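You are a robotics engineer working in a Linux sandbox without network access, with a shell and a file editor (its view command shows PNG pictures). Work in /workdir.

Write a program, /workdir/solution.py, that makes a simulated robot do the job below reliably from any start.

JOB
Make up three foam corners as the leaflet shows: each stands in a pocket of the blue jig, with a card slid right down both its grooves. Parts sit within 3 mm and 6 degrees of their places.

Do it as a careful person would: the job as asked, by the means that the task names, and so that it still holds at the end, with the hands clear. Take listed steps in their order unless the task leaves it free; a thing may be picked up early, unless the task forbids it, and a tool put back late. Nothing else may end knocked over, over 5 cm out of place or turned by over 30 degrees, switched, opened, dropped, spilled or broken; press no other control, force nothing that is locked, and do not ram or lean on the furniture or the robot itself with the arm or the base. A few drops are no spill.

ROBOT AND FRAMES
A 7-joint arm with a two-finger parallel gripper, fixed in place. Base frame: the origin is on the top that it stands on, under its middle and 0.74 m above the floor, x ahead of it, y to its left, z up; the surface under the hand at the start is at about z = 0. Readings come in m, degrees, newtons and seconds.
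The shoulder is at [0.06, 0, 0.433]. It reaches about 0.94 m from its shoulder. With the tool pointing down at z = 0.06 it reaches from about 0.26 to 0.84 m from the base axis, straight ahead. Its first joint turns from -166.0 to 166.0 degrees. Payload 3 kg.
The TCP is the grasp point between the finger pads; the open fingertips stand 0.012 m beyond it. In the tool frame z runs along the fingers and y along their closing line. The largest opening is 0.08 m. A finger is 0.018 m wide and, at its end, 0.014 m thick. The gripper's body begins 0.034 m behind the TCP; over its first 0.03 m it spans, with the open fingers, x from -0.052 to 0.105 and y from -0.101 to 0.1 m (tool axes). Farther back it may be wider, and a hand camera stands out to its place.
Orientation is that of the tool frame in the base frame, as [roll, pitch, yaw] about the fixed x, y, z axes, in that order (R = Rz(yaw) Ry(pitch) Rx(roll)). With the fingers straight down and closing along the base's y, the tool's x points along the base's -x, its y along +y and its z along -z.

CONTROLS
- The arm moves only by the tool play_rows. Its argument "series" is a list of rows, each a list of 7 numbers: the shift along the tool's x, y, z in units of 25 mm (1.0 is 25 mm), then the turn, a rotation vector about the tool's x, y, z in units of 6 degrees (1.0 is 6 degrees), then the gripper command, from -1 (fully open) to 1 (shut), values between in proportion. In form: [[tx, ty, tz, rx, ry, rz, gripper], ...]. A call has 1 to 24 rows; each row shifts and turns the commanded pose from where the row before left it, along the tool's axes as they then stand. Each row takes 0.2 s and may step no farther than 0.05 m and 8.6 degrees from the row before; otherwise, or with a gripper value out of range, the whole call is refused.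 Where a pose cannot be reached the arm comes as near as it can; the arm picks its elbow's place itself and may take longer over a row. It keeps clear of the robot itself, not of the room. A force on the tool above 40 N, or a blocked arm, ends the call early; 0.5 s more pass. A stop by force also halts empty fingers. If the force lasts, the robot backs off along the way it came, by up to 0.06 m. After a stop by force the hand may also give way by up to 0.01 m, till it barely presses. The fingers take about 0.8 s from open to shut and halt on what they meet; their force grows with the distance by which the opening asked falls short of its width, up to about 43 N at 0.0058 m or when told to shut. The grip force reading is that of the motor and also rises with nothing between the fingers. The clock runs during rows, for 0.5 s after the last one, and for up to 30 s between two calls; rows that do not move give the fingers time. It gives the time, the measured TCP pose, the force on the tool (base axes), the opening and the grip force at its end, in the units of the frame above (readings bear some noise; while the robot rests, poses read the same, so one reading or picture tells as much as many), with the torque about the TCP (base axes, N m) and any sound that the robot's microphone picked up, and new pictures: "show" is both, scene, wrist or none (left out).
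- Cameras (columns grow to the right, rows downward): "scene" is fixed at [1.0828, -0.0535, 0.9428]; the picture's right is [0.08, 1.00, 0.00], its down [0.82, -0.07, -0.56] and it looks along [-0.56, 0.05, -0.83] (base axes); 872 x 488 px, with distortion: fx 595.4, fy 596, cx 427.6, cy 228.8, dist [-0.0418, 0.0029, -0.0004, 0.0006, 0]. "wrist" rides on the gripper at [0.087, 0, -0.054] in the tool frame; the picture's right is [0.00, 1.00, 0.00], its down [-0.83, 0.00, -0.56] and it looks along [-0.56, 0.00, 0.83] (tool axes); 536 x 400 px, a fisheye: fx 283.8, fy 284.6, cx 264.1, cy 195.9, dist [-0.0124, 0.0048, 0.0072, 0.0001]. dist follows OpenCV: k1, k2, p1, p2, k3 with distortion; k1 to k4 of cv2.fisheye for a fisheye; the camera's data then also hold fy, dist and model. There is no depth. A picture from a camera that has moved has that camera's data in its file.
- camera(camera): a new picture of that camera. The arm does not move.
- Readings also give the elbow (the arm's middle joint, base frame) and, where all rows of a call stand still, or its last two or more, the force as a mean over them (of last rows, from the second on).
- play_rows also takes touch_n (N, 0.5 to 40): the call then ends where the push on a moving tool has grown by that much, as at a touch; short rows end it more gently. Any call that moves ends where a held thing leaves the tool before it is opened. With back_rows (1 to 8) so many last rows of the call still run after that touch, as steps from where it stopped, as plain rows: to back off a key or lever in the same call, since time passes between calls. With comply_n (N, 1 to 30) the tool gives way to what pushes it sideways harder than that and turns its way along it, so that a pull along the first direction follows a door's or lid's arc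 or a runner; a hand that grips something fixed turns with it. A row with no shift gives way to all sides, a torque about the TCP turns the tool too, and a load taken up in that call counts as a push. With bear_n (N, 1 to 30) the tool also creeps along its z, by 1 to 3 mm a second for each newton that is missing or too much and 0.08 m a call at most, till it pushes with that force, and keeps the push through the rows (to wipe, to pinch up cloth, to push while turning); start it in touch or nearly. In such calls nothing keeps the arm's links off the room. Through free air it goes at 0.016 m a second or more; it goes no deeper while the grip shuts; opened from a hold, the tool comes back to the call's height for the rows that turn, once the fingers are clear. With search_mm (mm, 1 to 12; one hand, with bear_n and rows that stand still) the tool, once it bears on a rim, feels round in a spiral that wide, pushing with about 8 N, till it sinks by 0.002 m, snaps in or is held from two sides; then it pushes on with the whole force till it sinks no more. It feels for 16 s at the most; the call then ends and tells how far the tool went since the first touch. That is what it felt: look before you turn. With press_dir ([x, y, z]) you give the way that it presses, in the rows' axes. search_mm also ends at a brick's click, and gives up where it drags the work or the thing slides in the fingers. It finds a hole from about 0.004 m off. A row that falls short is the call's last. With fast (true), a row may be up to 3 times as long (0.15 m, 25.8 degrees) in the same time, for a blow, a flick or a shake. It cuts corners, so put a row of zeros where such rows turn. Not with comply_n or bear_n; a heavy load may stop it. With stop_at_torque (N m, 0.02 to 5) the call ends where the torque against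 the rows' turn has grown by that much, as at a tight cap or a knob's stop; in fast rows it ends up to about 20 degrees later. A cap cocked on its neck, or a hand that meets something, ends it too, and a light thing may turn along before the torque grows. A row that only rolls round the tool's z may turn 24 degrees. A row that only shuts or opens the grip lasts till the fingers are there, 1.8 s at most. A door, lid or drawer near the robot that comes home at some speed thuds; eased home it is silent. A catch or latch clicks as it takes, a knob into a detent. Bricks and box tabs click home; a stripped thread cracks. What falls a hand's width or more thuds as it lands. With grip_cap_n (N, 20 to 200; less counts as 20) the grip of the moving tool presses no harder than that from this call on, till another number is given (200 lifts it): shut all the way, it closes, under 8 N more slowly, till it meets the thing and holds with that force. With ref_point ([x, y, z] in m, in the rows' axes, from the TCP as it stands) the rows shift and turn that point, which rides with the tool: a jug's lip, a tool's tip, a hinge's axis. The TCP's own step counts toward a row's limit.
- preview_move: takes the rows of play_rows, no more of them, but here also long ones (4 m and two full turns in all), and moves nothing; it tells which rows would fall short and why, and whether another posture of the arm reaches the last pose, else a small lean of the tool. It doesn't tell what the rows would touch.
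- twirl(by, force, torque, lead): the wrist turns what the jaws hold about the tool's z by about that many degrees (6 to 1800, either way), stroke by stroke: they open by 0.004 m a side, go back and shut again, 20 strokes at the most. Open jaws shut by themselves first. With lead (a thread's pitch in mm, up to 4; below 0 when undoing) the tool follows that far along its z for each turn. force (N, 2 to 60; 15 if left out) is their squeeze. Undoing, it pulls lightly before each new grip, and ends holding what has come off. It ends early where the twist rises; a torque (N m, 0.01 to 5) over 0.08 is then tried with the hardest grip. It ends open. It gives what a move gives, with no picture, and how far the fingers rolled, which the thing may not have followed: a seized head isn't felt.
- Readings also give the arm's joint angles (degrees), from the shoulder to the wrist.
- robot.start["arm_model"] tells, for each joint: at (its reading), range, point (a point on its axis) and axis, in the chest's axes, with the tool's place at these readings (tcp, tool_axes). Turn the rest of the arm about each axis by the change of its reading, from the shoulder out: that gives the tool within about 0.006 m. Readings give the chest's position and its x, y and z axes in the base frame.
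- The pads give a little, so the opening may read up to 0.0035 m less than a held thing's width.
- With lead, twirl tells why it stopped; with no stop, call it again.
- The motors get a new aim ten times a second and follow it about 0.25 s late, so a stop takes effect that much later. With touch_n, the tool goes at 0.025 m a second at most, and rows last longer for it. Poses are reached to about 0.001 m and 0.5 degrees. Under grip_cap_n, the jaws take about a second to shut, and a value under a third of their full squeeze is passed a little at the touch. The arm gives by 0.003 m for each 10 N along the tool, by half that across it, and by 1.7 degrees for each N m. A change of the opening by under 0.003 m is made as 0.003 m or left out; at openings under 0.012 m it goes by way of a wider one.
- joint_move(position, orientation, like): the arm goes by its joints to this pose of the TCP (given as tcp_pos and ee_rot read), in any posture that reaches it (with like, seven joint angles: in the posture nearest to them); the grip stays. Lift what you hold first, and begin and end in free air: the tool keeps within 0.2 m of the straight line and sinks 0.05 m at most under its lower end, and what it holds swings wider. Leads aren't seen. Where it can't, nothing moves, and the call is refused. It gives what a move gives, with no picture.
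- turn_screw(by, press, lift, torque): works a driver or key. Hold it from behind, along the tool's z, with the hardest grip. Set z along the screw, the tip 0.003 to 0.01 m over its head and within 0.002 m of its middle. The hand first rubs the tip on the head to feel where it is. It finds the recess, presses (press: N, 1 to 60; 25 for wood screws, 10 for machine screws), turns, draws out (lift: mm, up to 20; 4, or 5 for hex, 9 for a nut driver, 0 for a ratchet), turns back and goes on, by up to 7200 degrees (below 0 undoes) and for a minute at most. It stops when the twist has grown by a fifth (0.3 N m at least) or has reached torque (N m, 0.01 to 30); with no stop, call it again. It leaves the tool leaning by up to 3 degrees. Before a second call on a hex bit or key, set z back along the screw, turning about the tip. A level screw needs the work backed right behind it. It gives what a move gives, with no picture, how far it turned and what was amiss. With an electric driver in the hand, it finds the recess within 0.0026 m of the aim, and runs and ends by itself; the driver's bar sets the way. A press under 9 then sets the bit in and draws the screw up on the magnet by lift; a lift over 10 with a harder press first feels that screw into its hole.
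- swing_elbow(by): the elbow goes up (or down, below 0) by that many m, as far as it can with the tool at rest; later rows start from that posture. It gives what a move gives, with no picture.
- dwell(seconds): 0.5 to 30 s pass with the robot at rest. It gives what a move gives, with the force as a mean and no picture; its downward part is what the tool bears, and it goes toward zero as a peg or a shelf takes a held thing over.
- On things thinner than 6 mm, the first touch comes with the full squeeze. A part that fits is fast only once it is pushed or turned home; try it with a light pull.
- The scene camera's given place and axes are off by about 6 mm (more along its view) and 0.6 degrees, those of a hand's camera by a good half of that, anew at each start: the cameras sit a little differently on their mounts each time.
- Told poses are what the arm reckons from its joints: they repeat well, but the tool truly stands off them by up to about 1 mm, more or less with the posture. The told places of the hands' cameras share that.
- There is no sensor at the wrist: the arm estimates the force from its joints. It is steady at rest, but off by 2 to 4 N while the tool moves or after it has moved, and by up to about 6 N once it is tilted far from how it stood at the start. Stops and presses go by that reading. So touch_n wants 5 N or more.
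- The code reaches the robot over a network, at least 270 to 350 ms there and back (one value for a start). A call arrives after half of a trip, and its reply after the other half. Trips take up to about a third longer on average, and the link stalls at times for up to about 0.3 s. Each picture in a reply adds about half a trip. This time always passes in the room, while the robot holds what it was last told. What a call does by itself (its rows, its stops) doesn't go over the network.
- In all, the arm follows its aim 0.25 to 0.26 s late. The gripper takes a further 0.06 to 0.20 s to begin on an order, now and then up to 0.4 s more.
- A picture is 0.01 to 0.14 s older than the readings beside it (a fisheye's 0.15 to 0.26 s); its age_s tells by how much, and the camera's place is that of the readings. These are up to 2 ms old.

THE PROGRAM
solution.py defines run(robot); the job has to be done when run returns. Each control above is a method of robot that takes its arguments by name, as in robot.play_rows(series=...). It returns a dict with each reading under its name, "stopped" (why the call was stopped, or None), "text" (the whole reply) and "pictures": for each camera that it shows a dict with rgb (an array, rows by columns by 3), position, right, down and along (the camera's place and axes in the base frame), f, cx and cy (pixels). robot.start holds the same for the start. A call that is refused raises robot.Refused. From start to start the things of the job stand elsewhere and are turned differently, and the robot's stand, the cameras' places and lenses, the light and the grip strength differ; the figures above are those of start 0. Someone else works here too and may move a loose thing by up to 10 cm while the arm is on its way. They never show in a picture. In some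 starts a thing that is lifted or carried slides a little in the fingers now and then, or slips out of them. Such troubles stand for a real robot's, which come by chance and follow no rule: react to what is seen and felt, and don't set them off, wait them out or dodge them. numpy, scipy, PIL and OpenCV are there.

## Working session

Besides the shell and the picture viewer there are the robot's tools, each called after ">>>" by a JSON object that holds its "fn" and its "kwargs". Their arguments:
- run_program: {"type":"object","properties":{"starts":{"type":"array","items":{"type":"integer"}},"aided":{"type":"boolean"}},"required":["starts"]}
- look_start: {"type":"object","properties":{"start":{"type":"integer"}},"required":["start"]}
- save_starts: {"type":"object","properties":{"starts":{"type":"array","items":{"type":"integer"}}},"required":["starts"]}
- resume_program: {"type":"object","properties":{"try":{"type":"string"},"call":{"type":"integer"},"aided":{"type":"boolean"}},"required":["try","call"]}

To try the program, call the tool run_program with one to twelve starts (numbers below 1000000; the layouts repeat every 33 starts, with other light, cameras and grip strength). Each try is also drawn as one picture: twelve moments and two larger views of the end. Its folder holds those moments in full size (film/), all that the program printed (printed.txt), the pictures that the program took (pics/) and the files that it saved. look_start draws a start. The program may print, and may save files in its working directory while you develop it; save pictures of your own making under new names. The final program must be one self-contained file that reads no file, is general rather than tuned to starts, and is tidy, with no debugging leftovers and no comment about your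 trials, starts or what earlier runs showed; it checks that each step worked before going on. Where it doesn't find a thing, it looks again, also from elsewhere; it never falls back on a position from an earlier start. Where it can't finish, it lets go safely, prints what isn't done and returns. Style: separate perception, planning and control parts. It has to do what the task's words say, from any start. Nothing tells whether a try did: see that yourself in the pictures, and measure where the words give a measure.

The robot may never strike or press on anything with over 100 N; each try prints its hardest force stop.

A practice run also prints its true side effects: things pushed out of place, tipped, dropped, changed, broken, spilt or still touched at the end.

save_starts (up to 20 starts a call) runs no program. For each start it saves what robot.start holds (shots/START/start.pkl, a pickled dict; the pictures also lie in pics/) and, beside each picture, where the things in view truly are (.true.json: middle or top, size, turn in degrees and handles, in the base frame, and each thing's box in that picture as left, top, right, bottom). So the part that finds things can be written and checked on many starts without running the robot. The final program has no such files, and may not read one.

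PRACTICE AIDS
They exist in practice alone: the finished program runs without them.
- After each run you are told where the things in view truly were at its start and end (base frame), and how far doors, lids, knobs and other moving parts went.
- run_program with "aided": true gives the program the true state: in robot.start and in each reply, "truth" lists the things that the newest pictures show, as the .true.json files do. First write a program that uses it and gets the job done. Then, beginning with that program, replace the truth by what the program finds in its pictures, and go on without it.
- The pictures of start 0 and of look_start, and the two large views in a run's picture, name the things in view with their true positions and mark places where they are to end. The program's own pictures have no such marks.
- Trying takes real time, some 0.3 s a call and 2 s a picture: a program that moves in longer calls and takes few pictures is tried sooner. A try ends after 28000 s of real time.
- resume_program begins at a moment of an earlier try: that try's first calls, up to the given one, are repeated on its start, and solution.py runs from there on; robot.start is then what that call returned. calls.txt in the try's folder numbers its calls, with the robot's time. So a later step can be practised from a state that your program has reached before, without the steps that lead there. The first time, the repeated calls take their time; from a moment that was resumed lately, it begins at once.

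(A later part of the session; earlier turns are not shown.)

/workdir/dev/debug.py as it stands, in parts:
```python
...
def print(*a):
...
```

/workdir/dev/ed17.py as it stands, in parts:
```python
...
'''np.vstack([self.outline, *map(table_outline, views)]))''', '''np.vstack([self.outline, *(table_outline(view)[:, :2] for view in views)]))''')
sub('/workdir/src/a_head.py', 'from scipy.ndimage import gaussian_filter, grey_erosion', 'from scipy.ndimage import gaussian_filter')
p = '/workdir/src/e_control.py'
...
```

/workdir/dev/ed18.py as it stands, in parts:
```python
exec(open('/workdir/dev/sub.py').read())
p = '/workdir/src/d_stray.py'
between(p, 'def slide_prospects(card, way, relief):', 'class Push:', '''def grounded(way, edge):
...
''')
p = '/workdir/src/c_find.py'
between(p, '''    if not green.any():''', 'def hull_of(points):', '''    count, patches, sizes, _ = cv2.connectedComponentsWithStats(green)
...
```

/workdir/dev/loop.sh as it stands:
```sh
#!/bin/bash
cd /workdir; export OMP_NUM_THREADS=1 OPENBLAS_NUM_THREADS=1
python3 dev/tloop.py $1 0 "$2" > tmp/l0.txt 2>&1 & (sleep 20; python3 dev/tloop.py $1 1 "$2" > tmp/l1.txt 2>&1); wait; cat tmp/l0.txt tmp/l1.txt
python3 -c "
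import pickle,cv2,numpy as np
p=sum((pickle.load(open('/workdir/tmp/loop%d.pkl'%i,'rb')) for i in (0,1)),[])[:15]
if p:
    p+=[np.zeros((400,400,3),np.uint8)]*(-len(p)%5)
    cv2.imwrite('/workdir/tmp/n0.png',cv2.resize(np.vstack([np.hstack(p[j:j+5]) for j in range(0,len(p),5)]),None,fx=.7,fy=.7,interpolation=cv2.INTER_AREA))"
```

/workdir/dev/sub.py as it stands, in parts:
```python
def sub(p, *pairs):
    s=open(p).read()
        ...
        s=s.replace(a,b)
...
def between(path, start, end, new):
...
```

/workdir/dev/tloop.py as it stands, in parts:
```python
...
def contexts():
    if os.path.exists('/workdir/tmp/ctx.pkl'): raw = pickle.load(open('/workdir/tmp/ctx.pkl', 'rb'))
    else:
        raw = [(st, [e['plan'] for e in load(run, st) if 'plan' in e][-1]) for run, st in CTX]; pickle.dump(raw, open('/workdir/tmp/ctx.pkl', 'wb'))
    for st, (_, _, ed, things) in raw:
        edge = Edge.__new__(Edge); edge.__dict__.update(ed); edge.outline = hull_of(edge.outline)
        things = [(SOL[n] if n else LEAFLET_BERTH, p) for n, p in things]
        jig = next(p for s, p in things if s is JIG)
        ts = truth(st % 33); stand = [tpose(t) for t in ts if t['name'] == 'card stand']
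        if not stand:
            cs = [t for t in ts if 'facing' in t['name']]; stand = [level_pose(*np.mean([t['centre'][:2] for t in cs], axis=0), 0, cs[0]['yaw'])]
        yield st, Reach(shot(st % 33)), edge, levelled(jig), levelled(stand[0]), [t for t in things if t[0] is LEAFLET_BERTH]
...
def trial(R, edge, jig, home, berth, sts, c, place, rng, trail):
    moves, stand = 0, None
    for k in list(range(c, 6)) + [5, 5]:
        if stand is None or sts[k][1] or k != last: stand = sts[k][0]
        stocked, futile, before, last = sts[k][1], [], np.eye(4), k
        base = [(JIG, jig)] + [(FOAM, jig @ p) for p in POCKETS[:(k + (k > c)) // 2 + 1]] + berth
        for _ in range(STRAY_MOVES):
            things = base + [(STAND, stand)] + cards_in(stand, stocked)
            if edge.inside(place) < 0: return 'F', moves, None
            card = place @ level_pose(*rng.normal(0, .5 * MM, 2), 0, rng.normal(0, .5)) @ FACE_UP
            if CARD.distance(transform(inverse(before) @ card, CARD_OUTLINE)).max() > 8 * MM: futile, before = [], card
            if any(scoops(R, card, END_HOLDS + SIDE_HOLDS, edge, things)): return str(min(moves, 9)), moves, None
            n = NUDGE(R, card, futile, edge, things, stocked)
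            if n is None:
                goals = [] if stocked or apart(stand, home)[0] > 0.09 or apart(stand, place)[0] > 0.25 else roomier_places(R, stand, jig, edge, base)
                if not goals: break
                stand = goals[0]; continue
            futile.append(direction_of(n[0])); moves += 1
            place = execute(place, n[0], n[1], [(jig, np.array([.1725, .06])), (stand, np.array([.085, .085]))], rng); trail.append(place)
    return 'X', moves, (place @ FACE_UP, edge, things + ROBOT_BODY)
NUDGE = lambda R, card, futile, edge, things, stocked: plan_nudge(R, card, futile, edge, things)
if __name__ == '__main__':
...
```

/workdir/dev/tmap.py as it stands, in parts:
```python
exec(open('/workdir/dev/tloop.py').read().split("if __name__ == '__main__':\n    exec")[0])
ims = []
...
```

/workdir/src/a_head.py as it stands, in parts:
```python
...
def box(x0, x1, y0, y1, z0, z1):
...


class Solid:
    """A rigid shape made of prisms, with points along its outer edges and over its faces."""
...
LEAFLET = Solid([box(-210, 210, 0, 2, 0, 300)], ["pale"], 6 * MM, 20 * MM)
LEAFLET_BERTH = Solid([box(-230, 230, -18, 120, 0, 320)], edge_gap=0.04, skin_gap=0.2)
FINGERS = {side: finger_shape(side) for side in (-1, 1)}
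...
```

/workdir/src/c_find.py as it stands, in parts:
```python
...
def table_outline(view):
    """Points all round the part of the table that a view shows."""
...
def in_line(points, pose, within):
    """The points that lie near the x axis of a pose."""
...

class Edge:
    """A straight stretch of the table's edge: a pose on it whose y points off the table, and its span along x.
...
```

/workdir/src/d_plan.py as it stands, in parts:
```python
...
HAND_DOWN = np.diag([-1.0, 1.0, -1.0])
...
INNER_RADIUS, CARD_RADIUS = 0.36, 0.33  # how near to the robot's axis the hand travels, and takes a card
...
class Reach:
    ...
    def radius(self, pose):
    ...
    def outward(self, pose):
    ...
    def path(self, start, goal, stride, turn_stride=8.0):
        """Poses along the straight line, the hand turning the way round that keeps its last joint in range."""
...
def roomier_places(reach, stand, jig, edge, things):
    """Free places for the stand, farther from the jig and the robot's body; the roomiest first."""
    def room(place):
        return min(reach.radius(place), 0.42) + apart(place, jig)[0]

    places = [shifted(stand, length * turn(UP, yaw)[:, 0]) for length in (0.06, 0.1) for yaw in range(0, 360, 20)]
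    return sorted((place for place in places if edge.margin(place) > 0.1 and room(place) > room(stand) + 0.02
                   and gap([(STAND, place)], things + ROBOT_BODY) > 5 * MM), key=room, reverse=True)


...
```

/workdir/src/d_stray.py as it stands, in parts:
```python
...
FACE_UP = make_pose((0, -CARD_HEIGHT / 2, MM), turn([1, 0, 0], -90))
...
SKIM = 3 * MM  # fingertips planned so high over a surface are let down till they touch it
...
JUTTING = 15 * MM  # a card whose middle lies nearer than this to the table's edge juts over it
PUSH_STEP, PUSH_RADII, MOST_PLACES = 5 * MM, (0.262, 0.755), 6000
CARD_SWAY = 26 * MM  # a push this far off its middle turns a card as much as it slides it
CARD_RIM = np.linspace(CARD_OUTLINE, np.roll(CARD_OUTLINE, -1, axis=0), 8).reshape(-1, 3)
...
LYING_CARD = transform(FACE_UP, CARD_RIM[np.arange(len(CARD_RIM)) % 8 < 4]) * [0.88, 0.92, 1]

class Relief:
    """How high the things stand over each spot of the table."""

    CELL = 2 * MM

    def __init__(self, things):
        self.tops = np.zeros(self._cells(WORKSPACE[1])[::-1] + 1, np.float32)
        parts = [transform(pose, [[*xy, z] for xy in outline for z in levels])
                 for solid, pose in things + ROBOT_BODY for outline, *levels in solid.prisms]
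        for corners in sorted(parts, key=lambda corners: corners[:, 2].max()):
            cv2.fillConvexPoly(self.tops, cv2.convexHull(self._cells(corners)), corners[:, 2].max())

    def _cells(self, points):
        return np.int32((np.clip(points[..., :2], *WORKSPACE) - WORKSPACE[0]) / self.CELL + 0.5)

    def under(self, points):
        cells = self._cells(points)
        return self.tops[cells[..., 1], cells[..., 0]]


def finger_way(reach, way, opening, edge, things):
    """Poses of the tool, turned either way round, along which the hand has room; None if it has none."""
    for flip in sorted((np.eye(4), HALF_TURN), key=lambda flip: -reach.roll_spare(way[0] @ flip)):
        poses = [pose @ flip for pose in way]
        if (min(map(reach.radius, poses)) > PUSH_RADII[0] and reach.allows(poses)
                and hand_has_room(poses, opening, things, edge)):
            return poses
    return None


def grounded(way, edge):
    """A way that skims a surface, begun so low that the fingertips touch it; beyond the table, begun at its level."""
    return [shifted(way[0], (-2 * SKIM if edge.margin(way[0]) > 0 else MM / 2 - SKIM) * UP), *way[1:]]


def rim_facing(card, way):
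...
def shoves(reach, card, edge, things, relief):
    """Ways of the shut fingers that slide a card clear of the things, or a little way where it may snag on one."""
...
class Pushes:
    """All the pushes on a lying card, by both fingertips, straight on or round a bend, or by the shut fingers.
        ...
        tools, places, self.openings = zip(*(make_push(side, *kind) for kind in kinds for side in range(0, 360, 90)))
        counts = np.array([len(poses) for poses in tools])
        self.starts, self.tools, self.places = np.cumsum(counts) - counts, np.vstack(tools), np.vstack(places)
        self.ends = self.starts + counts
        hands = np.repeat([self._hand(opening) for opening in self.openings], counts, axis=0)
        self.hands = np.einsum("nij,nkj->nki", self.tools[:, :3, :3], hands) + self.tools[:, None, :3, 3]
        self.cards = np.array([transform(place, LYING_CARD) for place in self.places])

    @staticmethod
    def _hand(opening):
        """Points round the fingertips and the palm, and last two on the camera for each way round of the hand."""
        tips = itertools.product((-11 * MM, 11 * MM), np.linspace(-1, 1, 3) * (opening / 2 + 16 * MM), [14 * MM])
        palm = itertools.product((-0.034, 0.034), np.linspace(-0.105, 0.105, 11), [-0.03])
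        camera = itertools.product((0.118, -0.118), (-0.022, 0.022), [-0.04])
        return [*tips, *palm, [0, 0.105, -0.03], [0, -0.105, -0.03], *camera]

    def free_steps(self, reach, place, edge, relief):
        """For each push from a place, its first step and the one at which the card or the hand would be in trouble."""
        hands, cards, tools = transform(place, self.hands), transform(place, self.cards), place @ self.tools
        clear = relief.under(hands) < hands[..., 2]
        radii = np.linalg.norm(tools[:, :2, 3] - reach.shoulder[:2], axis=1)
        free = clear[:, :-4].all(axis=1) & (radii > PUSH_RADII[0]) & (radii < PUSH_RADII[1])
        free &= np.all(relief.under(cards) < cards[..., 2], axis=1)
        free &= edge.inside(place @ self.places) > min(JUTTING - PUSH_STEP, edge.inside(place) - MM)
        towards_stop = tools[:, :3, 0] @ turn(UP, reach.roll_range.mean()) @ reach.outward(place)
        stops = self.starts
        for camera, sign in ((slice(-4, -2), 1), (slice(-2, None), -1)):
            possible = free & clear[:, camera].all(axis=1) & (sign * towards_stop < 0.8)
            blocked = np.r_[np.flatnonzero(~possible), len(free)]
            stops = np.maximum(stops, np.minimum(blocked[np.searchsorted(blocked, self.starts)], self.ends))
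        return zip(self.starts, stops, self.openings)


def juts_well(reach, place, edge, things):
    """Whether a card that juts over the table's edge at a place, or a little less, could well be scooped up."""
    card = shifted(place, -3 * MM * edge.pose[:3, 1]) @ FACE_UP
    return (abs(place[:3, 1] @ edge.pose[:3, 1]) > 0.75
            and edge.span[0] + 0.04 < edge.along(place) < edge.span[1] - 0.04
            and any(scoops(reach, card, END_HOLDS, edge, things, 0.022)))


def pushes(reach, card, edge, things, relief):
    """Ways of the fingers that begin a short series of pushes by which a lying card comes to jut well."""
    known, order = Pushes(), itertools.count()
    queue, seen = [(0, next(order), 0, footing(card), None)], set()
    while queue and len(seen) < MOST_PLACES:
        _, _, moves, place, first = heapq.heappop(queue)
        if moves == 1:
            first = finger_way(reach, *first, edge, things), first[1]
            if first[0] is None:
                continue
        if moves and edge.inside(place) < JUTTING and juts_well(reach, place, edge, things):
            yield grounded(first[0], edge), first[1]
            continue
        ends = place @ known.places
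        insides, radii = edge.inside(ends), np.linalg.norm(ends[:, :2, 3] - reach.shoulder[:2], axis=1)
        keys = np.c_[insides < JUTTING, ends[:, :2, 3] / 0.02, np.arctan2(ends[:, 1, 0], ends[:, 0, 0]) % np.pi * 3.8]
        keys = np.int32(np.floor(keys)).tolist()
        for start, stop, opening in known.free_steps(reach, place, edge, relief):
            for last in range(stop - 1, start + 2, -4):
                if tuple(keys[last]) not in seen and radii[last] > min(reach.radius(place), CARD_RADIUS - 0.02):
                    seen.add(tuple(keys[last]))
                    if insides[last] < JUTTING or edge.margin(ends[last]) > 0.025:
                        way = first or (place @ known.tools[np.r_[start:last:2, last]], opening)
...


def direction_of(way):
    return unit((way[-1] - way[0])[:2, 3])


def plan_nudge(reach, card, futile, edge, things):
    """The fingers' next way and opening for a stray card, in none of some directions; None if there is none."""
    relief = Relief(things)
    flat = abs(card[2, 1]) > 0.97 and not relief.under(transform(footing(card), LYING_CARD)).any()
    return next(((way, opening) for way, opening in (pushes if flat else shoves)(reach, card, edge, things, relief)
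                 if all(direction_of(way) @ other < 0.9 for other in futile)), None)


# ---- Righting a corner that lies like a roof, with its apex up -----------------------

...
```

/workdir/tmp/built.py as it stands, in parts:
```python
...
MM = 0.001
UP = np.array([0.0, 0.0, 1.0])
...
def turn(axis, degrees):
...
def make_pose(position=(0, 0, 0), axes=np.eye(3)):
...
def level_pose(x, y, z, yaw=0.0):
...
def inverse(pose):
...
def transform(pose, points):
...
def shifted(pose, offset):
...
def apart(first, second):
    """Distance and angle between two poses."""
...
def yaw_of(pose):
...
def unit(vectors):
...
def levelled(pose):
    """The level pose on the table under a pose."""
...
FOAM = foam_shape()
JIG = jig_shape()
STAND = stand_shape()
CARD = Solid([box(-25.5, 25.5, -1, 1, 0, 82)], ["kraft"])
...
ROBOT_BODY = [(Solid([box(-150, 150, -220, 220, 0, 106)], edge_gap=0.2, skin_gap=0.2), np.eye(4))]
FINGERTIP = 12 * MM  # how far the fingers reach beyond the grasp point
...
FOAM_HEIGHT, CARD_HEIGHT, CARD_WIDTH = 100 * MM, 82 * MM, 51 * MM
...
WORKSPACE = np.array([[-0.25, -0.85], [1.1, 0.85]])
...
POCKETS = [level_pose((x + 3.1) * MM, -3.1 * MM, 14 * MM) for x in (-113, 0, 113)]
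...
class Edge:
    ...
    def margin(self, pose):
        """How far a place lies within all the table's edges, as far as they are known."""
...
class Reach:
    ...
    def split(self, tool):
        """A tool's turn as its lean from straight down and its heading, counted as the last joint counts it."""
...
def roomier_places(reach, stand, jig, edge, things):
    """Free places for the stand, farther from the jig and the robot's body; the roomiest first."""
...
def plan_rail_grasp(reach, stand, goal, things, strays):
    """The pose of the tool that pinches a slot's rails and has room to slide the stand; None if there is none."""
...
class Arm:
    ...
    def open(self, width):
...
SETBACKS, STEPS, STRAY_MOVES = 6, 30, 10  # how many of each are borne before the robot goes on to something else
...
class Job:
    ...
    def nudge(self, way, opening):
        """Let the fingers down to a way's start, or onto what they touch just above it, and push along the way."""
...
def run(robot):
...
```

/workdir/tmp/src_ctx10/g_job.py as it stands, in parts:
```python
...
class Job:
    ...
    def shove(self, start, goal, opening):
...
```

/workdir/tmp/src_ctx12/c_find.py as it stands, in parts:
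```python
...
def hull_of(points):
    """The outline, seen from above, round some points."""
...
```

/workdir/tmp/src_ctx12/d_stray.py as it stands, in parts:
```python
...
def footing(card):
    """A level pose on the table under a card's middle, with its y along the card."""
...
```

View /workdir/tmp/n0.png

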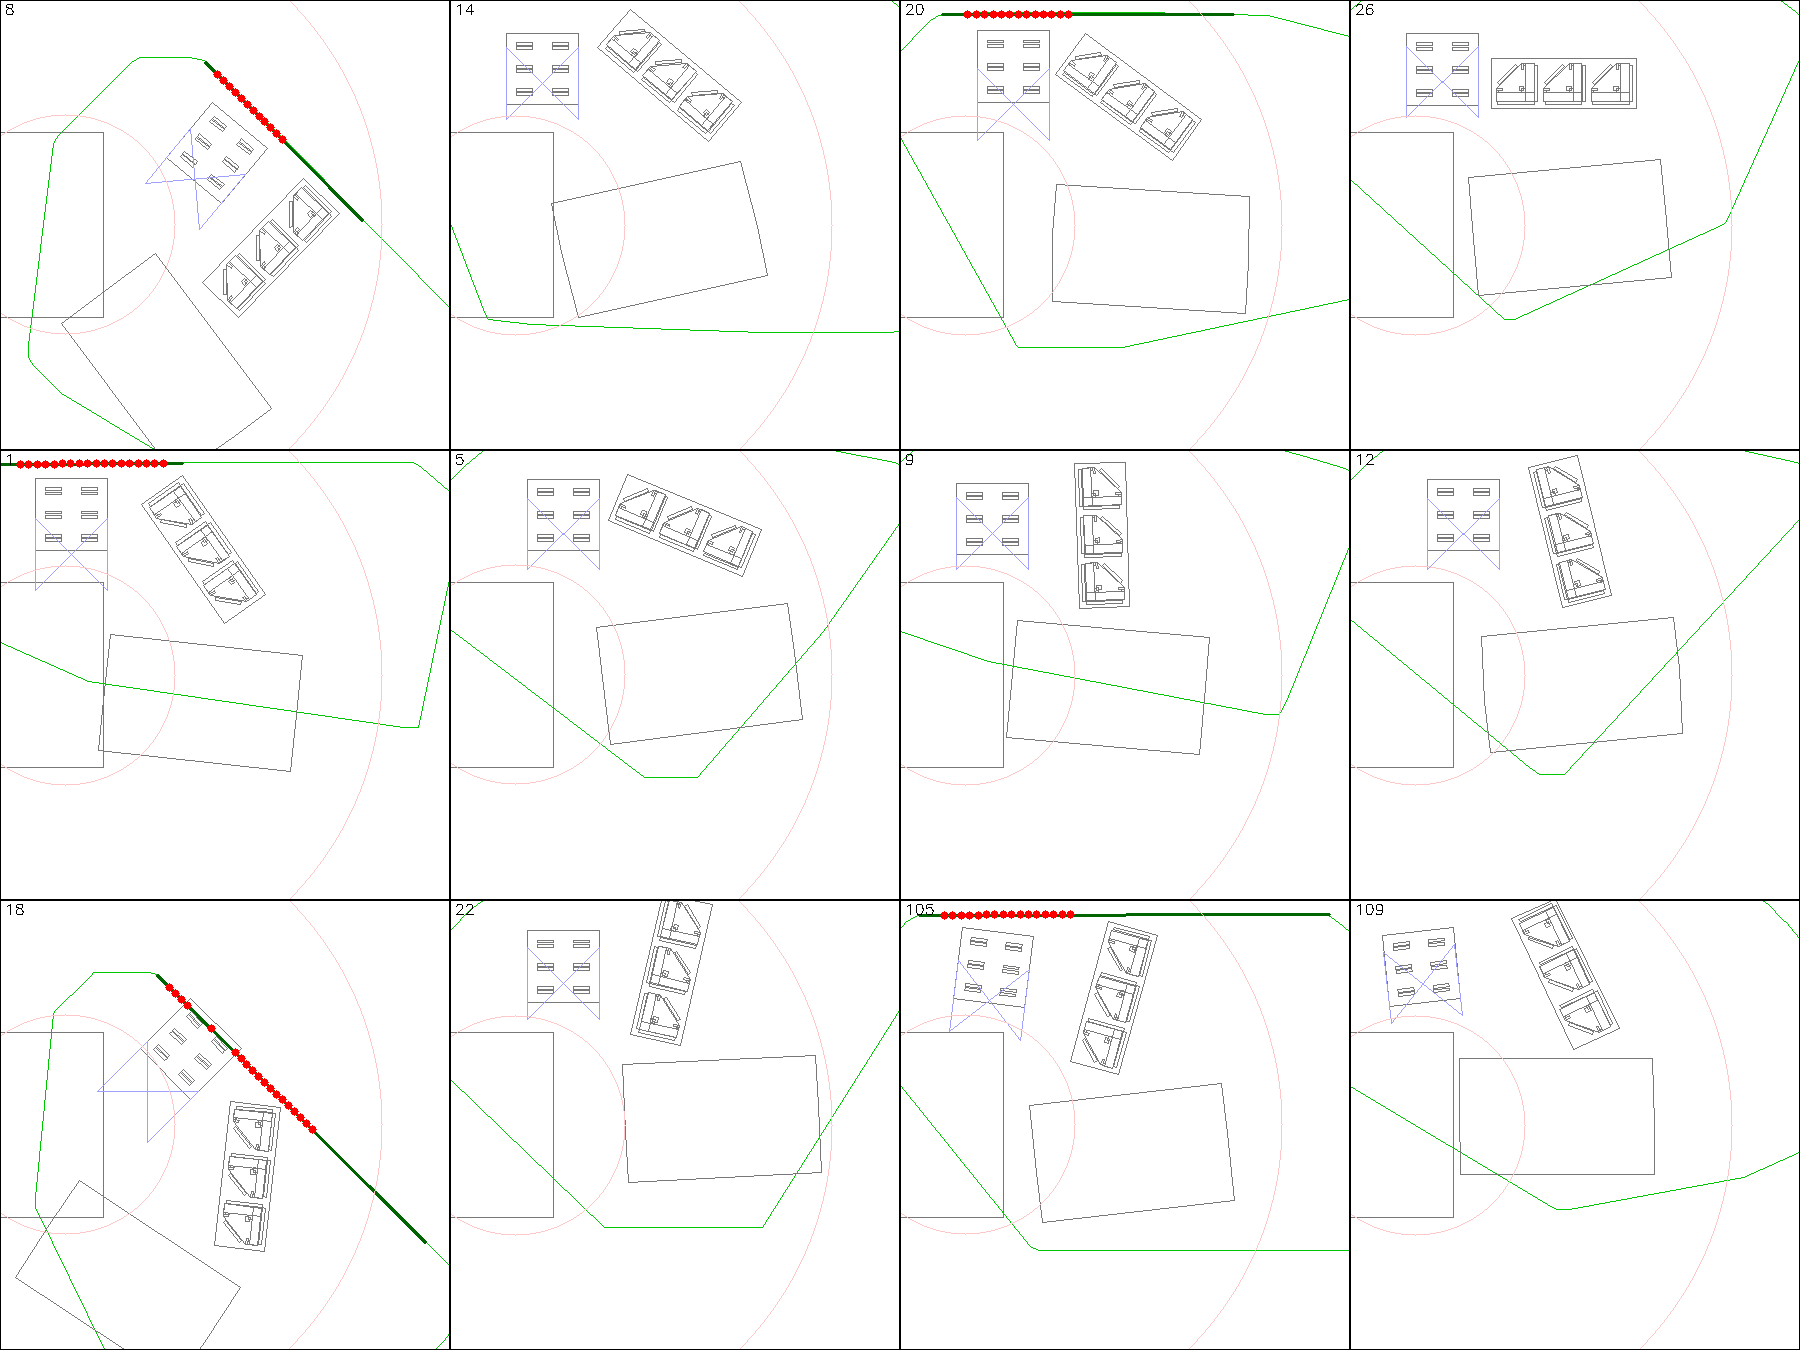

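```bash
cd /workdir; cp -r src tmp/src_ctx13; cat dev/sub.py; cat > tmp/ed26.py <<'EOF'
import sys; sys.path.insert(0, '/workdir/dev')
from sub import *
P = '/workdir/src/d_stray.py'
between(P, 'class Relief:', 'def finger_way(', '''class Relief:
    """Charts of the table: how high the things stand over each spot, and how far from them it lies."""

    CELL = 2 * MM

    def __init__(self, things):
        self.tops = np.zeros(self._cells(WORKSPACE[1])[::-1] + 1, np.float32)
        parts = [transform(pose, [[*xy, z] for xy in outline for z in levels])
                 for solid, pose in things + ROBOT_BODY for outline, *levels in solid.prisms]
        for corners in sorted(parts, key=lambda corners: corners[:, 2].max()):
            cv2.fillConvexPoly(self.tops, cv2.convexHull(self._cells(corners)), corners[:, 2].max())
        self.wide_tops = cv2.dilate(self.tops, cv2.getStructuringElement(cv2.MORPH_ELLIPSE, (5, 5)))
        self.rooms = cv2.distanceTransform(np.uint8(self.tops == 0), cv2.DIST_L2, 5) * self.CELL

    def _cells(self, points):
        return np.int32((np.clip(points[..., :2], *WORKSPACE) - WORKSPACE[0]) / self.CELL + 0.5)

    def under(self, points, chart=None):
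        cells = self._cells(points)
        return (self.tops if chart is None else chart)[cells[..., 1], cells[..., 0]]

    def routes(self, goals, centre, radius):
        """A chart of how far a card has to go, round the things and round a circle, to the nearest of some places."""
        free = np.uint8(self.rooms > CARD_WIDTH / 2 - 2 * self.CELL)
        cv2.circle(free, self._cells(centre).tolist(), int(radius / self.CELL), 0, -1)
        reached, lengths = np.zeros_like(free), np.full(free.shape, np.inf)
        for goal in goals:
            reached[tuple(self._cells(goal[:3, 3])[::-1])] = 1
        for length in np.arange(0, 0.8, 5 * self.CELL):
            lengths[(reached > 0) & np.isinf(lengths)] = length
            reached = cv2.dilate(reached, cv2.getStructuringElement(cv2.MORPH_ELLIPSE, (11, 11))) & free
        return lengths


''')
between(P, '''    @staticmethod
    def _hand(opening):''', 'def juts_well(', '''    @staticmethod
    def _hand(opening):
        """Points round the fingertips and the palm, and last four on its fittings for each way round of the hand."""
        tips = itertools.product((-11 * MM, 11 * MM), np.linspace(-1, 1, 3) * (opening / 2 + 16 * MM), [14 * MM])
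        palm = itertools.product((-0.034, 0.034), np.linspace(-0.105, 0.105, 11), [-0.03])
        fittings = [(side * x, y, z) for side in (1, -1) for x, z in ((0.118, -0.04), (-0.054, -0.048))
                    for y in (-0.022, 0.022)]
        return [*tips, *palm, [0, 0.105, -0.03], [0, -0.105, -0.03], *fittings]

    def free(self, reach, place, edge, relief, tops):
        """The pushes from a place that are free of trouble for card and hand: the tool's poses, opening, card's end."""
        hands, cards, tools = transform(place, self.hands), transform(place, self.cards), place @ self.tools
        ends, clear = place @ self.places, relief.under(hands, tops) < hands[..., 2]
        radii = np.linalg.norm(tools[:, :2, 3] - reach.shoulder[:2], axis=1)
        free = clear[:, :-8].all(axis=1) & (radii > PUSH_RADII[0]) & (radii < PUSH_RADII[1])
        free &= np.all(relief.under(cards) < cards[..., 2], axis=1)
        free &= edge.inside(ends) > min(JUTTING - PUSH_STEP, edge.inside(place) - MM)
        towards_stop = tools[:, :3, 0] @ turn(UP, reach.roll_range.mean()) @ reach.outward(place)
        stops = self.starts
        for fittings, sign in ((slice(-8, -4), 1), (slice(-4, None), -1)):
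            possible = free & clear[:, fittings].all(axis=1) & (sign * towards_stop < 0.8)
            blocked = np.r_[np.flatnonzero(~possible), len(free)]
            stops = np.maximum(stops, np.minimum(blocked[np.searchsorted(blocked, self.starts)], self.ends))
        return [(tools[start:last + 1], opening, ends[last])
                for start, stop, opening in zip(self.starts, stops, self.openings)
                for last in range(stop - 1, start + 2, -3)]


def guided_pushes(place, jig, edge, relief):
    """Pushes of the shut fingers, off a card's middle for want of room, that slide it along a side of the jig."""
    for quarter in range(0, 360, 90):
        frame, half_width = levelled(jig) @ level_pose(0, 0, 0, quarter), JIG.size[1 - quarter // 90 % 2] / 2
        card = inverse(frame) @ place
        along, across, _ = transform(card @ FACE_UP, CARD_RIM).T
        if abs(card[1, 3]) < half_width or np.abs(across).min() > half_width + 0.025:
            continue
        squared = level_pose(*card[:3, 3], 90 * round(yaw_of(card) / 90))
        for lane in card[1, 3] + np.sign(card[1, 3]) * np.array([0, 7, 14, 21]) * MM:
            first = along[np.abs(across - lane) < 0.015].min(initial=card[0, 3]) - 0.022
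            hand, way = make_pose((first, lane, FINGERTIP + SKIM), turn(UP, 90) @ HAND_DOWN), []
            for length in np.arange(0, 0.4, PUSH_STEP):
                way.append(frame @ shifted(hand, [length, 0, 0]))
                end = frame @ shifted(squared, [max(length - 0.008, 0), 0, 0])
                if relief.under(transform(end, LYING_CARD)).any() or edge.inside(end) < JUTTING - PUSH_STEP:
                    break
                if length > 0.03 and (len(way) % 3 == 0 or edge.inside(end) < JUTTING):
                    yield np.array(way), 0.0, end


''')
between(P, 'def pushes(reach', 'def direction_of(', '''def pushes(reach, card, edge, things, relief, most):
    """Ways of the fingers that begin a series of pushes by which a lying card comes to jut well, the cheapest first.

    A push costs 1, and more where it leaves the card close to a thing. No series may cost more than the most.
    """
    known, order, start = Pushes(), itertools.count(), footing(card)
    goals = (edge.pose @ level_pose(along, -0.01, 0) for along in np.arange(*edge.span, 0.02))
    routes = relief.routes([goal for goal in goals if juts_well(reach, goal, edge, things)], reach.shoulder,
                           min(reach.radius(start), CARD_RADIUS) - 0.02)
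    queue, costs = [(0, next(order), 0, start, [])], {}
    for _ in range(MOST_PLACES):
        if not queue:
            return
        _, _, cost, place, series = heapq.heappop(queue)
        if len(series) == 1:
            way, opening = series[0]
            series = [(finger_way(reach, [*way[:-1:2], way[-1]], opening, edge, things), opening)]
            if series[0][0] is None:
                continue
        if series and edge.inside(place) < JUTTING and juts_well(reach, place, edge, things):
            yield grounded(series[0][0], edge), series[0][1]
            continue
        options = known.free(reach, place, edge, relief, relief.wide_tops if series else relief.tops)
        if not series:
            options += guided_pushes(place, next(pose for solid, pose in things if solid is JIG), edge, relief)
        for way, opening, end in options:
            inside, left = edge.inside(end), relief.under(end[:3, 3], routes)
            room = relief.under(transform(end, LYING_CARD), relief.rooms).min()
            total = cost + 1 + CRAMPED * np.clip((ROOMY - room) / 0.035, 0, 1) * (inside > JUTTING) + 0.3 * (not opening)
            key = (inside < JUTTING, *(end[:2, 3] // 0.02), np.arctan2(end[1, 0], end[0, 0]) % np.pi // 0.26)
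            if (total + left / 0.17 < most and total < costs.get(key, np.inf) - 0.2 * bool(series)
                    and (inside < JUTTING or (len(way) > 5 and edge.margin(end) > 0.025))):
                if series:
                    costs[key] = total
                heapq.heappush(queue, (total + left / GREED, next(order), total, end, series + [(way, opening)]))


''')
sub(P, 'def plan_nudge(reach, card, futile, edge, things):', 'def plan_nudge(reach, card, futile, edge, things, most):',
 '''    return next(((way, opening) for way, opening in (pushes if flat else shoves)(reach, card, edge, things, relief)
                 if all(direction_of(way) @ other < 0.9 for other in futile)), None)''',
 '''    nudges = pushes(reach, card, edge, things, relief, most) if flat else shoves(reach, card, edge, things, relief)
    return next((nudge for nudge in nudges if all(direction_of(nudge[0]) @ other < 0.9 for other in futile)), None)''',
 'PUSH_STEP, PUSH_RADII, MOST_PLACES = 5 * MM, (0.262, 0.755), 6000', 'PUSH_STEP, PUSH_RADII, MOST_PLACES = 5 * MM, (0.262, 0.755), 600\nROOMY, CRAMPED, GREED = 0.045, 1.5, 0.06')
P = '/workdir/src/d_plan.py'
sub(P, 'for length in (0.06, 0.1) for yaw', 'for length in (0.06, 0.1, 0.14) for yaw')
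EOF
python3 tmp/ed26.py; grep -n "Edge(" src/*.py; sed -n '/^def table_edge/,/^def /p' src/c_stray.py; sed -n '/^def table_outline/,/^def /p' src/c_*.py
```

```text
def sub(p, *pairs):
    s=open(p).read()
    for a,b in zip(pairs[::2],pairs[1::2]):
        assert s.count(a)==1,(p,a,s.count(a))
        s=s.replace(a,b)
    open(p,'w').write(s)
def between(path, start, end, new):
    s=open(path).read(); i=s.index(start); j=s.index(end,i) if end else len(s)
    open(path,'w').write(s[:i]+new+s[j:])
src/c_find.py:173:        return Edge(np.vstack([self.points, *(rim_points(view, start, others) for view in views)]), self.pose,
src/c_find.py:182:    return Edge(points, guess, table_outline(view)) if len(in_line(points, guess, 2 * MM)) >= 12 else None
def table_outline(view):
    """Points all round the part of the table that a view shows."""
    cell = 6 * MM
    pixels, covered = plan_pixels(view, 0, WORKSPACE, cell)
    green = np.uint8(view.sample(view.colour("table"), pixels) * covered > 0.5)
    green = cv2.morphologyEx(green, cv2.MORPH_OPEN, np.ones((5, 5), np.uint8))
    _, patches, measures, _ = cv2.connectedComponentsWithStats(green)
    green[measures[patches, cv2.CC_STAT_AREA] < 120] = 0
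    if not green.any():
        return np.zeros((0, 3))
    cv2.fillConvexPoly(green, cv2.convexHull(cv2.findNonZero(green)), 1)
    cells = cv2.findContours(green, cv2.RETR_EXTERNAL, cv2.CHAIN_APPROX_NONE)[0][0][:, 0]
    return np.c_[WORKSPACE[0] + cells * cell, np.zeros(len(cells))]


def rim_points(view, start, others):
```

```bash
cd /workdir; cat > tmp/ed27.py <<'EOF'
import sys; sys.path.insert(0, '/workdir/dev')
from sub import *
P = '/workdir/src/d_stray.py'
between(P, 'def pushes(reach', '# ---- Righting a corner', '''def is_new(way, futile):
    """Whether a way leads in another direction than those of some others."""
    directions = [unit((poses[-1] - poses[0])[:2, 3]) for poses in (way, *futile)]
    return all(directions[0] @ other < 0.9 for other in directions[1:])


def plan_push(reach, card, futile, edge, things, relief, most):
    """The first of a cheap series of pushes by which a lying card comes to jut well; None if all cost over the most.

    A push costs 1; more if it is by the shut fingers, and where it leaves the card close to a thing.
    """
    known, order, start = Pushes(), itertools.count(), footing(card)
    goals = (edge.pose @ level_pose(along, -0.01, 0) for along in np.arange(*edge.span, 0.02))
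    routes = relief.routes([goal for goal in goals if juts_well(reach, goal, edge, things)], reach.shoulder,
                           min(reach.radius(start), CARD_RADIUS) - 0.02)
    queue, costs, tried = [(0, next(order), 0, start, [])], {}, 0
    while queue and tried < MOST_PLACES:
        _, _, cost, place, series = heapq.heappop(queue)
        if len(series) == 1:
            way, opening = series[0]
            series = [(is_new(way, futile) and finger_way(reach, [*way[:-1:2], way[-1]], opening, edge, things), opening)]
            if not series[0][0]:
                continue
        if series and edge.inside(place) < JUTTING and juts_well(reach, place, edge, things):
            return grounded(series[0][0], edge), series[0][1]
        options, tried = known.free(reach, place, edge, relief, relief.wide_tops if series else relief.tops), tried + 1
        if not series:
            options += guided_pushes(place, next(pose for solid, pose in things if solid is JIG), edge, relief)
        for way, opening, end in options:
            inside, left = edge.inside(end), relief.under(end[:3, 3], routes)
            room = relief.under(transform(end, LYING_CARD), relief.rooms).min()
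            total = cost + 1 + CRAMPED * np.clip((ROOMY - room) / 0.035, 0, 1) * (inside > JUTTING) + 0.3 * (not opening)
            key = (inside < JUTTING, *(end[:2, 3] // 0.02), np.arctan2(end[1, 0], end[0, 0]) % np.pi // 0.26)
            if (total + left / 0.17 < most and total < costs.get(key, np.inf) - 0.5
                    and (inside < JUTTING or (len(way) > 5 and edge.margin(end) > 0.025))):
                if series:
                    costs[key] = total
                heapq.heappush(queue, (total + left / GREED, next(order), total, end, series + [(way, opening)]))
    return None


def plan_nudge(reach, card, futile, edge, things, most):
    """The fingers' next way and opening for a stray card, unlike some futile ways; None if there is none."""
    relief = Relief(things)
    if abs(card[2, 1]) > 0.97 and not relief.under(transform(footing(card), LYING_CARD)).any():
        return plan_push(reach, card, futile, edge, things, relief, most)
    return next((shove for shove in shoves(reach, card, edge, things, relief) if is_new(shove[0], futile)), None)


''')
sub('/workdir/src/c_find.py', "    return Edge(points, guess, table_outline(view)) if len(in_line(points, guess, 2 * MM)) >= 12 else None",
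 "    outline = np.vstack([table_outline(view), *(solid.corners for solid, _ in ROBOT_BODY)])\n    return Edge(points, guess, outline) if len(in_line(points, guess, 2 * MM)) >= 12 else None")
P = '/workdir/dev/tloop.py'
sub(P, "edge.outline = hull_of(edge.outline)", "edge.outline = hull_of(np.vstack([np.array(edge.outline)[:, :2], ROBOT_BODY[0][0].corners[:, :2]]))",
"""            n = NUDGE(R, card, futile, edge, things, stocked)
            if n is None:
                goals = [] if stocked or apart(stand, home)[0] > 0.09 or apart(stand, place)[0] > 0.25 else roomier_places(R, stand, jig, edge, base)
                if not goals: break
                stand = goals[0]; continue
            futile.append(direction_of(n[0])); moves += 1
""", """            n = plan_nudge(R, card, futile, edge, things, EASY)
            if n is None:
                goals = [] if stocked or apart(stand, home)[0] > AWAY or apart(stand, place)[0] > 0.3 else ROOMIER(R, stand, jig, edge, base, card)
                goals = list(itertools.islice((g for g in goals if plan_rail_grasp(R, stand, g, base, [(CARD, card)]) is not None), 1))
                if goals: stand = goals[0]; continue
                n = None if stocked else plan_nudge(R, card, futile, edge, things, 99)
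                if n is None: break
            futile.append(n[0]); moves += 1
""", "NUDGE = lambda R, card, futile, edge, things, stocked: plan_nudge(R, card, futile, edge, things)",
"EASY, AWAY, STRAY_MOVES = 6, 0.12, 14\nROOMIER = lambda R, stand, jig, edge, base, card: roomier_places(R, stand, jig, edge, base)\n_P = Pushes(); Pushes = lambda: _P",
"    for k in list(range(c, 6)) + [5, 5]:", "    for k in list(range(c, 6)) + [5]:")
EOF
python3 tmp/ed27.py; sed -i 's/(sleep 20; python3/(sleep 1; python3/' dev/loop.sh; time timeout 570 dev/loop.sh 6
```

```text
8 231326; 20 4372X4; 1 34X258; 9 XXXXXX; 18 32565X; 105 223273; 
fail 9 of 36 mean moves 3.7 474s
14 XXXXXX; 26 XXXXXX; 5 XXXXXX; 12 XXXXX0; 22 XXXXXX; 109 XXXXXX; 
fail 35 of 36 mean moves 0.0 118s
real	7m55.545s
user	9m43.654s
sys	0m4.323s
```

```bash
cd /workdir; cat > tmp/t.py <<'EOF'
exec(open('/workdir/dev/tloop.py').read().split("if __name__ == '__main__':\n    exec")[0])
for st, R, edge, jig, home, berth in contexts():
    things = [(JIG, jig)] + [(FOAM, jig @ p) for p in POCKETS] + berth
    print(st, 'dist %.3f' % edge.inside(make_pose(R.shoulder)), 'foot %.2f' % edge.along(make_pose(R.shoulder)), 'span', np.round(edge.span, 2), 'stand %.2f' % edge.along(home), 'jig %.2f' % edge.along(jig))
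    if st in (14, 9, 22, 20):
      for yaw in (-38, -20, 0, 20, 38):
        t0 = time.time()
        print('  %4d' % yaw, ''.join('#' if juts_well(R, edge.pose @ level_pose(a, -0.01, 0, yaw), edge, things) else '.' for a in np.arange(*edge.span, .02)), '%.2f' % (time.time() - t0))
EOF
python3 tmp/t.py
```

```text
8 dist 0.511 foot 0.04 span [-0.    0.53] stand 0.18 jig 0.42
14 dist 0.554 foot 0.11 span [-0.01  0.92] stand 0.17 jig 0.47
   -38 ...#########................................... 0.33
   -20 ...####........................................ 0.39
     0 ............................................... 0.40
    20 ......#########................................ 0.48
    38 ...######################...................... 0.42
20 dist 0.502 foot 0.05 span [-0.    0.69] stand 0.17 jig 0.44
   -38 ...###########..................... 0.23
   -20 ...###########..................... 0.24
     0 ...#############................... 0.33
    20 ...##################.............. 0.38
    38 ...########################........ 0.33
26 dist 0.551 foot 0.10 span [-0.01  0.48] stand 0.17 jig 0.46
1 dist 0.503 foot 0.15 span [-0.01  0.43] stand 0.17 jig 0.48
5 dist 0.551 foot 0.06 span [-0.01  0.43] stand 0.17 jig 0.46
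9 dist 0.550 foot 0.10 span [-0.01  0.51] stand 0.17 jig 0.43
   -38 ...#########.............. 0.16
   -20 ...#####.................. 0.15
     0 .......................... 0.15
    20 ....############.......... 0.21
    38 ...#####################.. 0.18
12 dist 0.552 foot -0.15 span [-0.21  0.26] stand -0.03 jig 0.22
18 dist 0.408 foot 0.09 span [-0.01  0.89] stand 0.17 jig 0.48
22 dist 0.550 foot 0.03 span [-0.05  0.37] stand 0.14 jig 0.40
   -38 ..########........... 0.13
   -20 ..####............... 0.12
     0 ..................... 0.12
    20 ..############....... 0.15
    38 ..#################.. 0.14
105 dist 0.500 foot 0.11 span [0.   0.98] stand 0.17 jig 0.46
109 dist 0.550 foot 0.15 span [0.   0.66] stand 0.17 jig 0.51
```

```bash
cd /workdir; cat > tmp/ed28.py <<'EOF'
import sys; sys.path.insert(0, '/workdir/dev')
from sub import *
P = '/workdir/src/d_stray.py'
between(P, 'def plan_push(reach', 'def plan_nudge(', '''def push_costs(pushes, edge, relief):
    """A push costs 1; more if it is by the shut fingers, and where it leaves the card close to a thing."""
    ends, shut = np.array([end for _, _, end in pushes]), np.array([not opening for _, opening, _ in pushes])
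    rims = np.einsum("nij,kj->nki", ends[:, :3, :3], LYING_CARD) + ends[:, None, :3, 3]
    cramped = np.clip(1 - relief.under(rims, relief.rooms).min(axis=1) / ROOMY, 0, 1) * (edge.inside(ends) > JUTTING)
    return 1 + SHUT * shut + CRAMPED * cramped


def plan_push(reach, card, futile, edge, things, relief, most):
    """The first of a cheap series of pushes by which a lying card comes to jut well; None if all cost over the most."""
    known, order, start = Pushes(), itertools.count(), footing(card)
    goals = (edge.pose @ level_pose(along, -0.01, 0, yaw) for along in np.arange(*edge.span, 0.03) for yaw in (-35, 35))
    routes = relief.routes([goal for goal in goals if juts_well(reach, goal, edge, things)], reach.shoulder,
                           min(reach.radius(start), CARD_RADIUS) - 0.02)
    queue, seen = [(0, next(order), 0, start, [])], set()
    while queue and len(seen) < MOST_PLACES:
        _, _, cost, place, series = heapq.heappop(queue)
        juts = edge.inside(place) < JUTTING
        key = (juts, *(place[:2, 3] // 0.015), yaw_of(place) % 180 // 12) if series else None
        if key in seen or (series and not juts and edge.margin(place) < 0.025):
            continue
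        if len(series) == 1:
            way, opening = series[0]
            if not (way := is_new(way, futile) and finger_way(reach, [*way[:-1:2], way[-1]], opening, edge, things)):
                continue
            series = [(grounded(way, edge), opening)]
        if series and juts and juts_well(reach, place, edge, things):
            return series[0]
        seen.add(key)
        pushes = known.free(reach, place, edge, relief, relief.wide_tops if series else relief.tops)
        if not series:
            pushes += guided_pushes(place, next(pose for solid, pose in things if solid is JIG), edge, relief)
        for (way, opening, end), more in zip(pushes, push_costs(pushes, edge, relief) if pushes else []):
            left = relief.under(end[:3, 3], routes)
            if cost + more + left / 0.17 < most:
                heapq.heappush(queue, (cost + more + left / GREED, next(order), cost + more, end,
                                       series + [(way, opening)]))
    return None


''')
sub(P, "ROOMY, CRAMPED, GREED = 0.045, 1.5, 0.06", "ROOMY, CRAMPED, GREED, SHUT = 0.045, 2.0, 0.06, 0.3",
"""        return [(tools[start:last + 1], opening, ends[last])
                for start, stop, opening in zip(self.starts, stops, self.openings)
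                for last in range(stop - 1, start + 2, -3)]""",
"""        return [(tools[start:last + 1], opening, ends[last])
                for start, stop, opening in zip(self.starts, stops, self.openings)
                for last in range(stop - 1, start + (2 if edge.inside(place) < 0.03 else 4), -3)]""")
EOF
python3 tmp/ed28.py; cat > tmp/t.py <<'EOF'
exec(open('/workdir/dev/tloop.py').read().split("if __name__ == '__main__':\n    exec")[0])
import cProfile, pstats
for st, R, edge, jig, home, berth in contexts():
    if st != 20: continue
    things = [(JIG, jig), (STAND, shifted(home, [-.1, .06, 0]))] + [(FOAM, jig @ p) for p in POCKETS] + berth
    cProfile.run('n = plan_nudge(R, level_pose(.33, .2, 0, 20) @ FACE_UP, [], edge, things, 99)', '/tmp/prof'); print(n and len(n[0]))
    pstats.Stats('/tmp/prof').sort_stats('cumtime').print_stats(14)
EOF
python3 tmp/t.py | cut -c1-130 | grep -v "^$"
```

```text
5
Mon Dec 28 13:00:34 2026    /tmp/prof
         1066890 function calls (1062762 primitive calls) in 6.227 seconds
   Ordered by: cumulative time
   List reduced from 170 to 14 due to restriction <14>
   ncalls  tottime  percall  cumtime  percall filename:lineno(function)
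        1    0.000    0.000    6.227    6.227 {built-in method builtins.exec}
        1    0.000    0.000    6.227    6.227 <string>:1(<module>)
        1    0.010    0.010    6.227    6.227 /workdir/tmp/built.py:1779(plan_nudge)
        1    0.171    0.171    6.207    6.207 /workdir/tmp/built.py:1747(plan_push)
      553    0.448    0.001    4.666    0.008 /workdir/tmp/built.py:1685(free)
    16432    0.500    0.000    2.543    0.000 /workdir/tmp/built.py:1545(under)
    16510    0.783    0.000    2.044    0.000 /workdir/tmp/built.py:1542(_cells)
    10765    1.434    0.000    1.437    0.000 /workdir/tmp/built.py:61(transform)
    16980    0.009    0.000    1.226    0.000 {method 'clip' of 'numpy.ndarray' objects}
       49    0.001    0.000    0.587    0.012 /workdir/tmp/built.py:1725(juts_well)
       66    0.001    0.000    0.585    0.009 /workdir/tmp/built.py:1485(scoops)
```

```bash
cd /workdir; time timeout 575 dev/loop.sh 6; cat tmp/l0.txt tmp/l1.txt
```

```text
8 231336; 20 74X2X3; 1 34X254; 9 534211; 18 32X5XX; 105 221263; 
fail 6 of 36 mean moves 3.1 357s
14 432338; 26 3XX52X; 5 545X2X; 12 4X2340; 22 724277; 109 411223; 
fail 6 of 36 mean moves 3.5 321s
8 231336; 20 74X2X3; 1 34X254; 9 534211; 18 32X5XX; 105 221263; 
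fail 6 of 36 mean moves 3.1 357s
14 432338; 26 3XX52X; 5 545X2X; 12 4X2340; 22 724277; 109 411223; 
fail 6 of 36 mean moves 3.5 321s
real	5m58.591s
user	11m13.561s
sys	0m1.690s
```

View /workdir/tmp/n0.png

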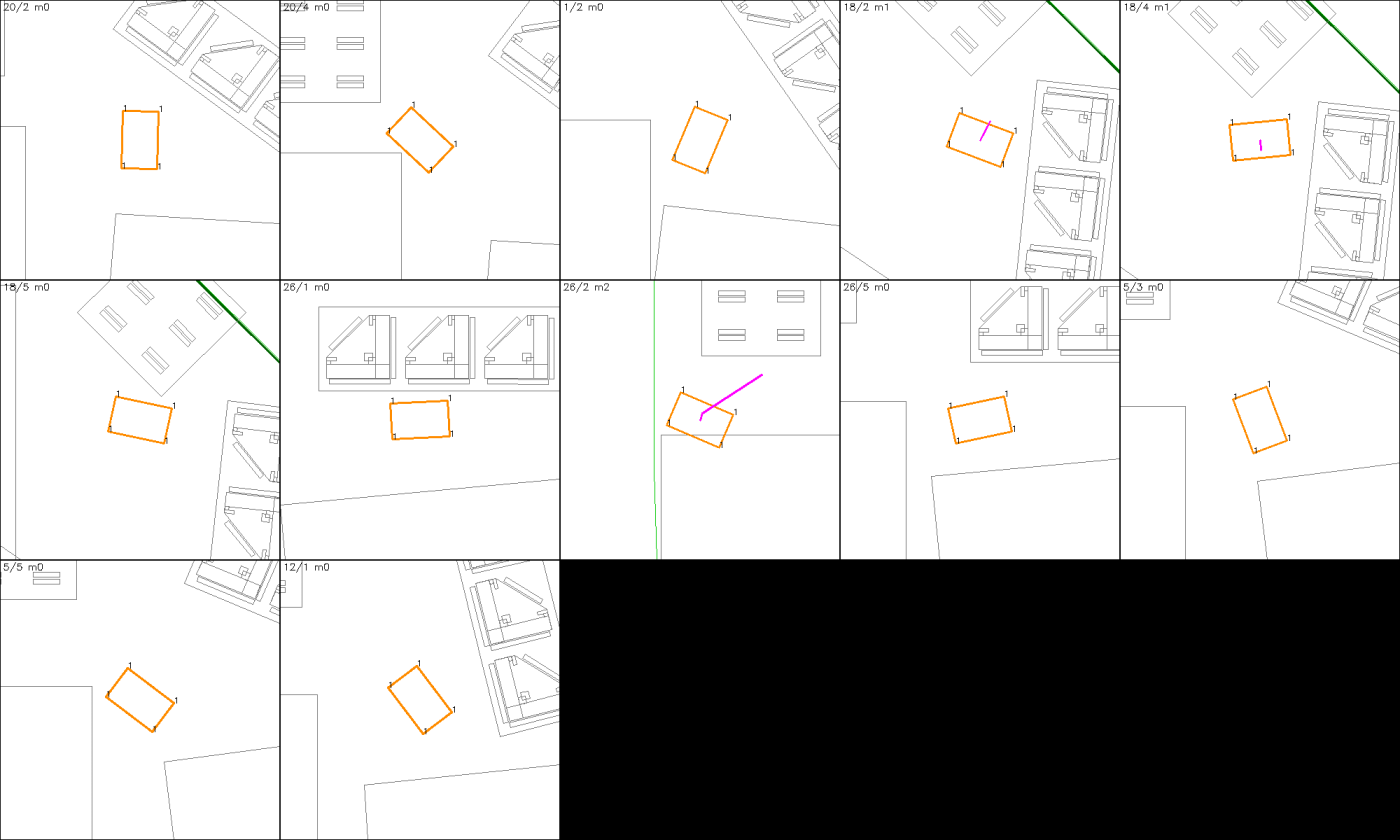

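```bash
cd /workdir; grep -n "LEAFLET_BERTH" src/*.py; cat > tmp/ed29.py <<'EOF'
import sys; sys.path.insert(0, '/workdir/dev')
from sub import *
sub('/workdir/src/a_head.py', "LEAFLET_BERTH = Solid([box(-230, 230, -18, 120, 0, 320)], edge_gap=0.04, skin_gap=0.2)",
 "LEAFLET_BERTH = Solid([box(-230, 230, -18, 120, 0, top) for top in (15, 40, 70, 320)], edge_gap=0.04, skin_gap=0.2)")
P = '/workdir/src/d_stray.py'
sub(P, '''def push_costs(pushes, edge, relief):
    """A push costs 1; more if it is by the shut fingers, and where it leaves the card close to a thing."""''',
'''def push_costs(reach, pushes, edge, relief):
    """A push costs 1; more if it is by the shut fingers, and where it leaves the card close to a thing or the robot."""''',
"""    cramped = np.clip(1 - relief.under(rims, relief.rooms).min(axis=1) / ROOMY, 0, 1) * (edge.inside(ends) > JUTTING)
    return 1 + SHUT * shut + CRAMPED * cramped
""", """    rooms = np.minimum(relief.under(rims, relief.rooms).min(axis=1),
                       np.linalg.norm(ends[:, :2, 3] - reach.shoulder[:2], axis=1) - CARD_RADIUS + 0.015)
    return 1 + SHUT * shut + CRAMPED * np.maximum(1 - rooms / ROOMY, 0) * (edge.inside(ends) > JUTTING)
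""", "push_costs(pushes, edge, relief) if", "push_costs(reach, pushes, edge, relief) if")
P = '/workdir/src/d_plan.py'
sub(P, "    return sorted((place for place in places if edge.margin(place) > 0.1 and room(place) > room(stand) + 0.02",
 "    margin = min(0.1, edge.margin(stand) - 2 * MM)\n    return sorted((place for place in places if edge.margin(place) > margin and room(place) > room(stand) + 0.02",
 "for yaw in range(0, 360, 20)]\n    margin", "for yaw in range(0, 360, 15)]\n    margin",
 "places = [shifted(stand, length * turn(UP, yaw)[:, 0]) for length in (0.06, 0.1, 0.14) for yaw in range(0, 360, 15)]",
 "places = [shifted(stand, length * turn(UP, yaw) @ edge.pose[:3, 0])\n              for length in (0.06, 0.1, 0.14) for yaw in range(0, 360, 15)]")
EOF
python3 tmp/ed29.py; sed -n '/^class Relief/,/^    def _cells/p' src/d_stray.py | grep -n sorted
```

```text
src/a_head.py:282:LEAFLET_BERTH = Solid([box(-230, 230, -18, 120, 0, 320)], edge_gap=0.04, skin_gap=0.2)
src/f_scout.py:161:                self.world.obstacles[:] = [(LEAFLET_BERTH, leaflet)]
10:        for corners in sorted(parts, key=lambda corners: corners[:, 2].max()):
```

```bash
cd /workdir; python3 - <<'EOF'
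import sys; sys.path.insert(0, '/workdir/dev')
from sub import *
sub('/workdir/src/a_head.py', "LEAFLET_BERTH = Solid([box(-230, 230, -18, 120, 0, top) for top in (15, 40, 70, 320)], edge_gap=0.04, skin_gap=0.2)",
 "LEAFLET_BERTH = Solid([box(-230, 230, -18, 120, *levels) for levels in ((0, 25), (25, 50), (50, 320))], None, 0.04, 0.2)")
EOF
time timeout 575 dev/loop.sh 6
```

```text
8 231333; 20 5462X3; 1 34X244; 9 534211; 18 32X54X; 105 221243; 
fail 4 of 36 mean moves 3.0 279s
14 632327; 26 3X652X; 5 453X2X; 12 3X2340; 22 324277; 109 411223; 
fail 5 of 36 mean moves 3.3 310s
real	5m12.772s
user	9m45.615s
sys	0m1.408s
```

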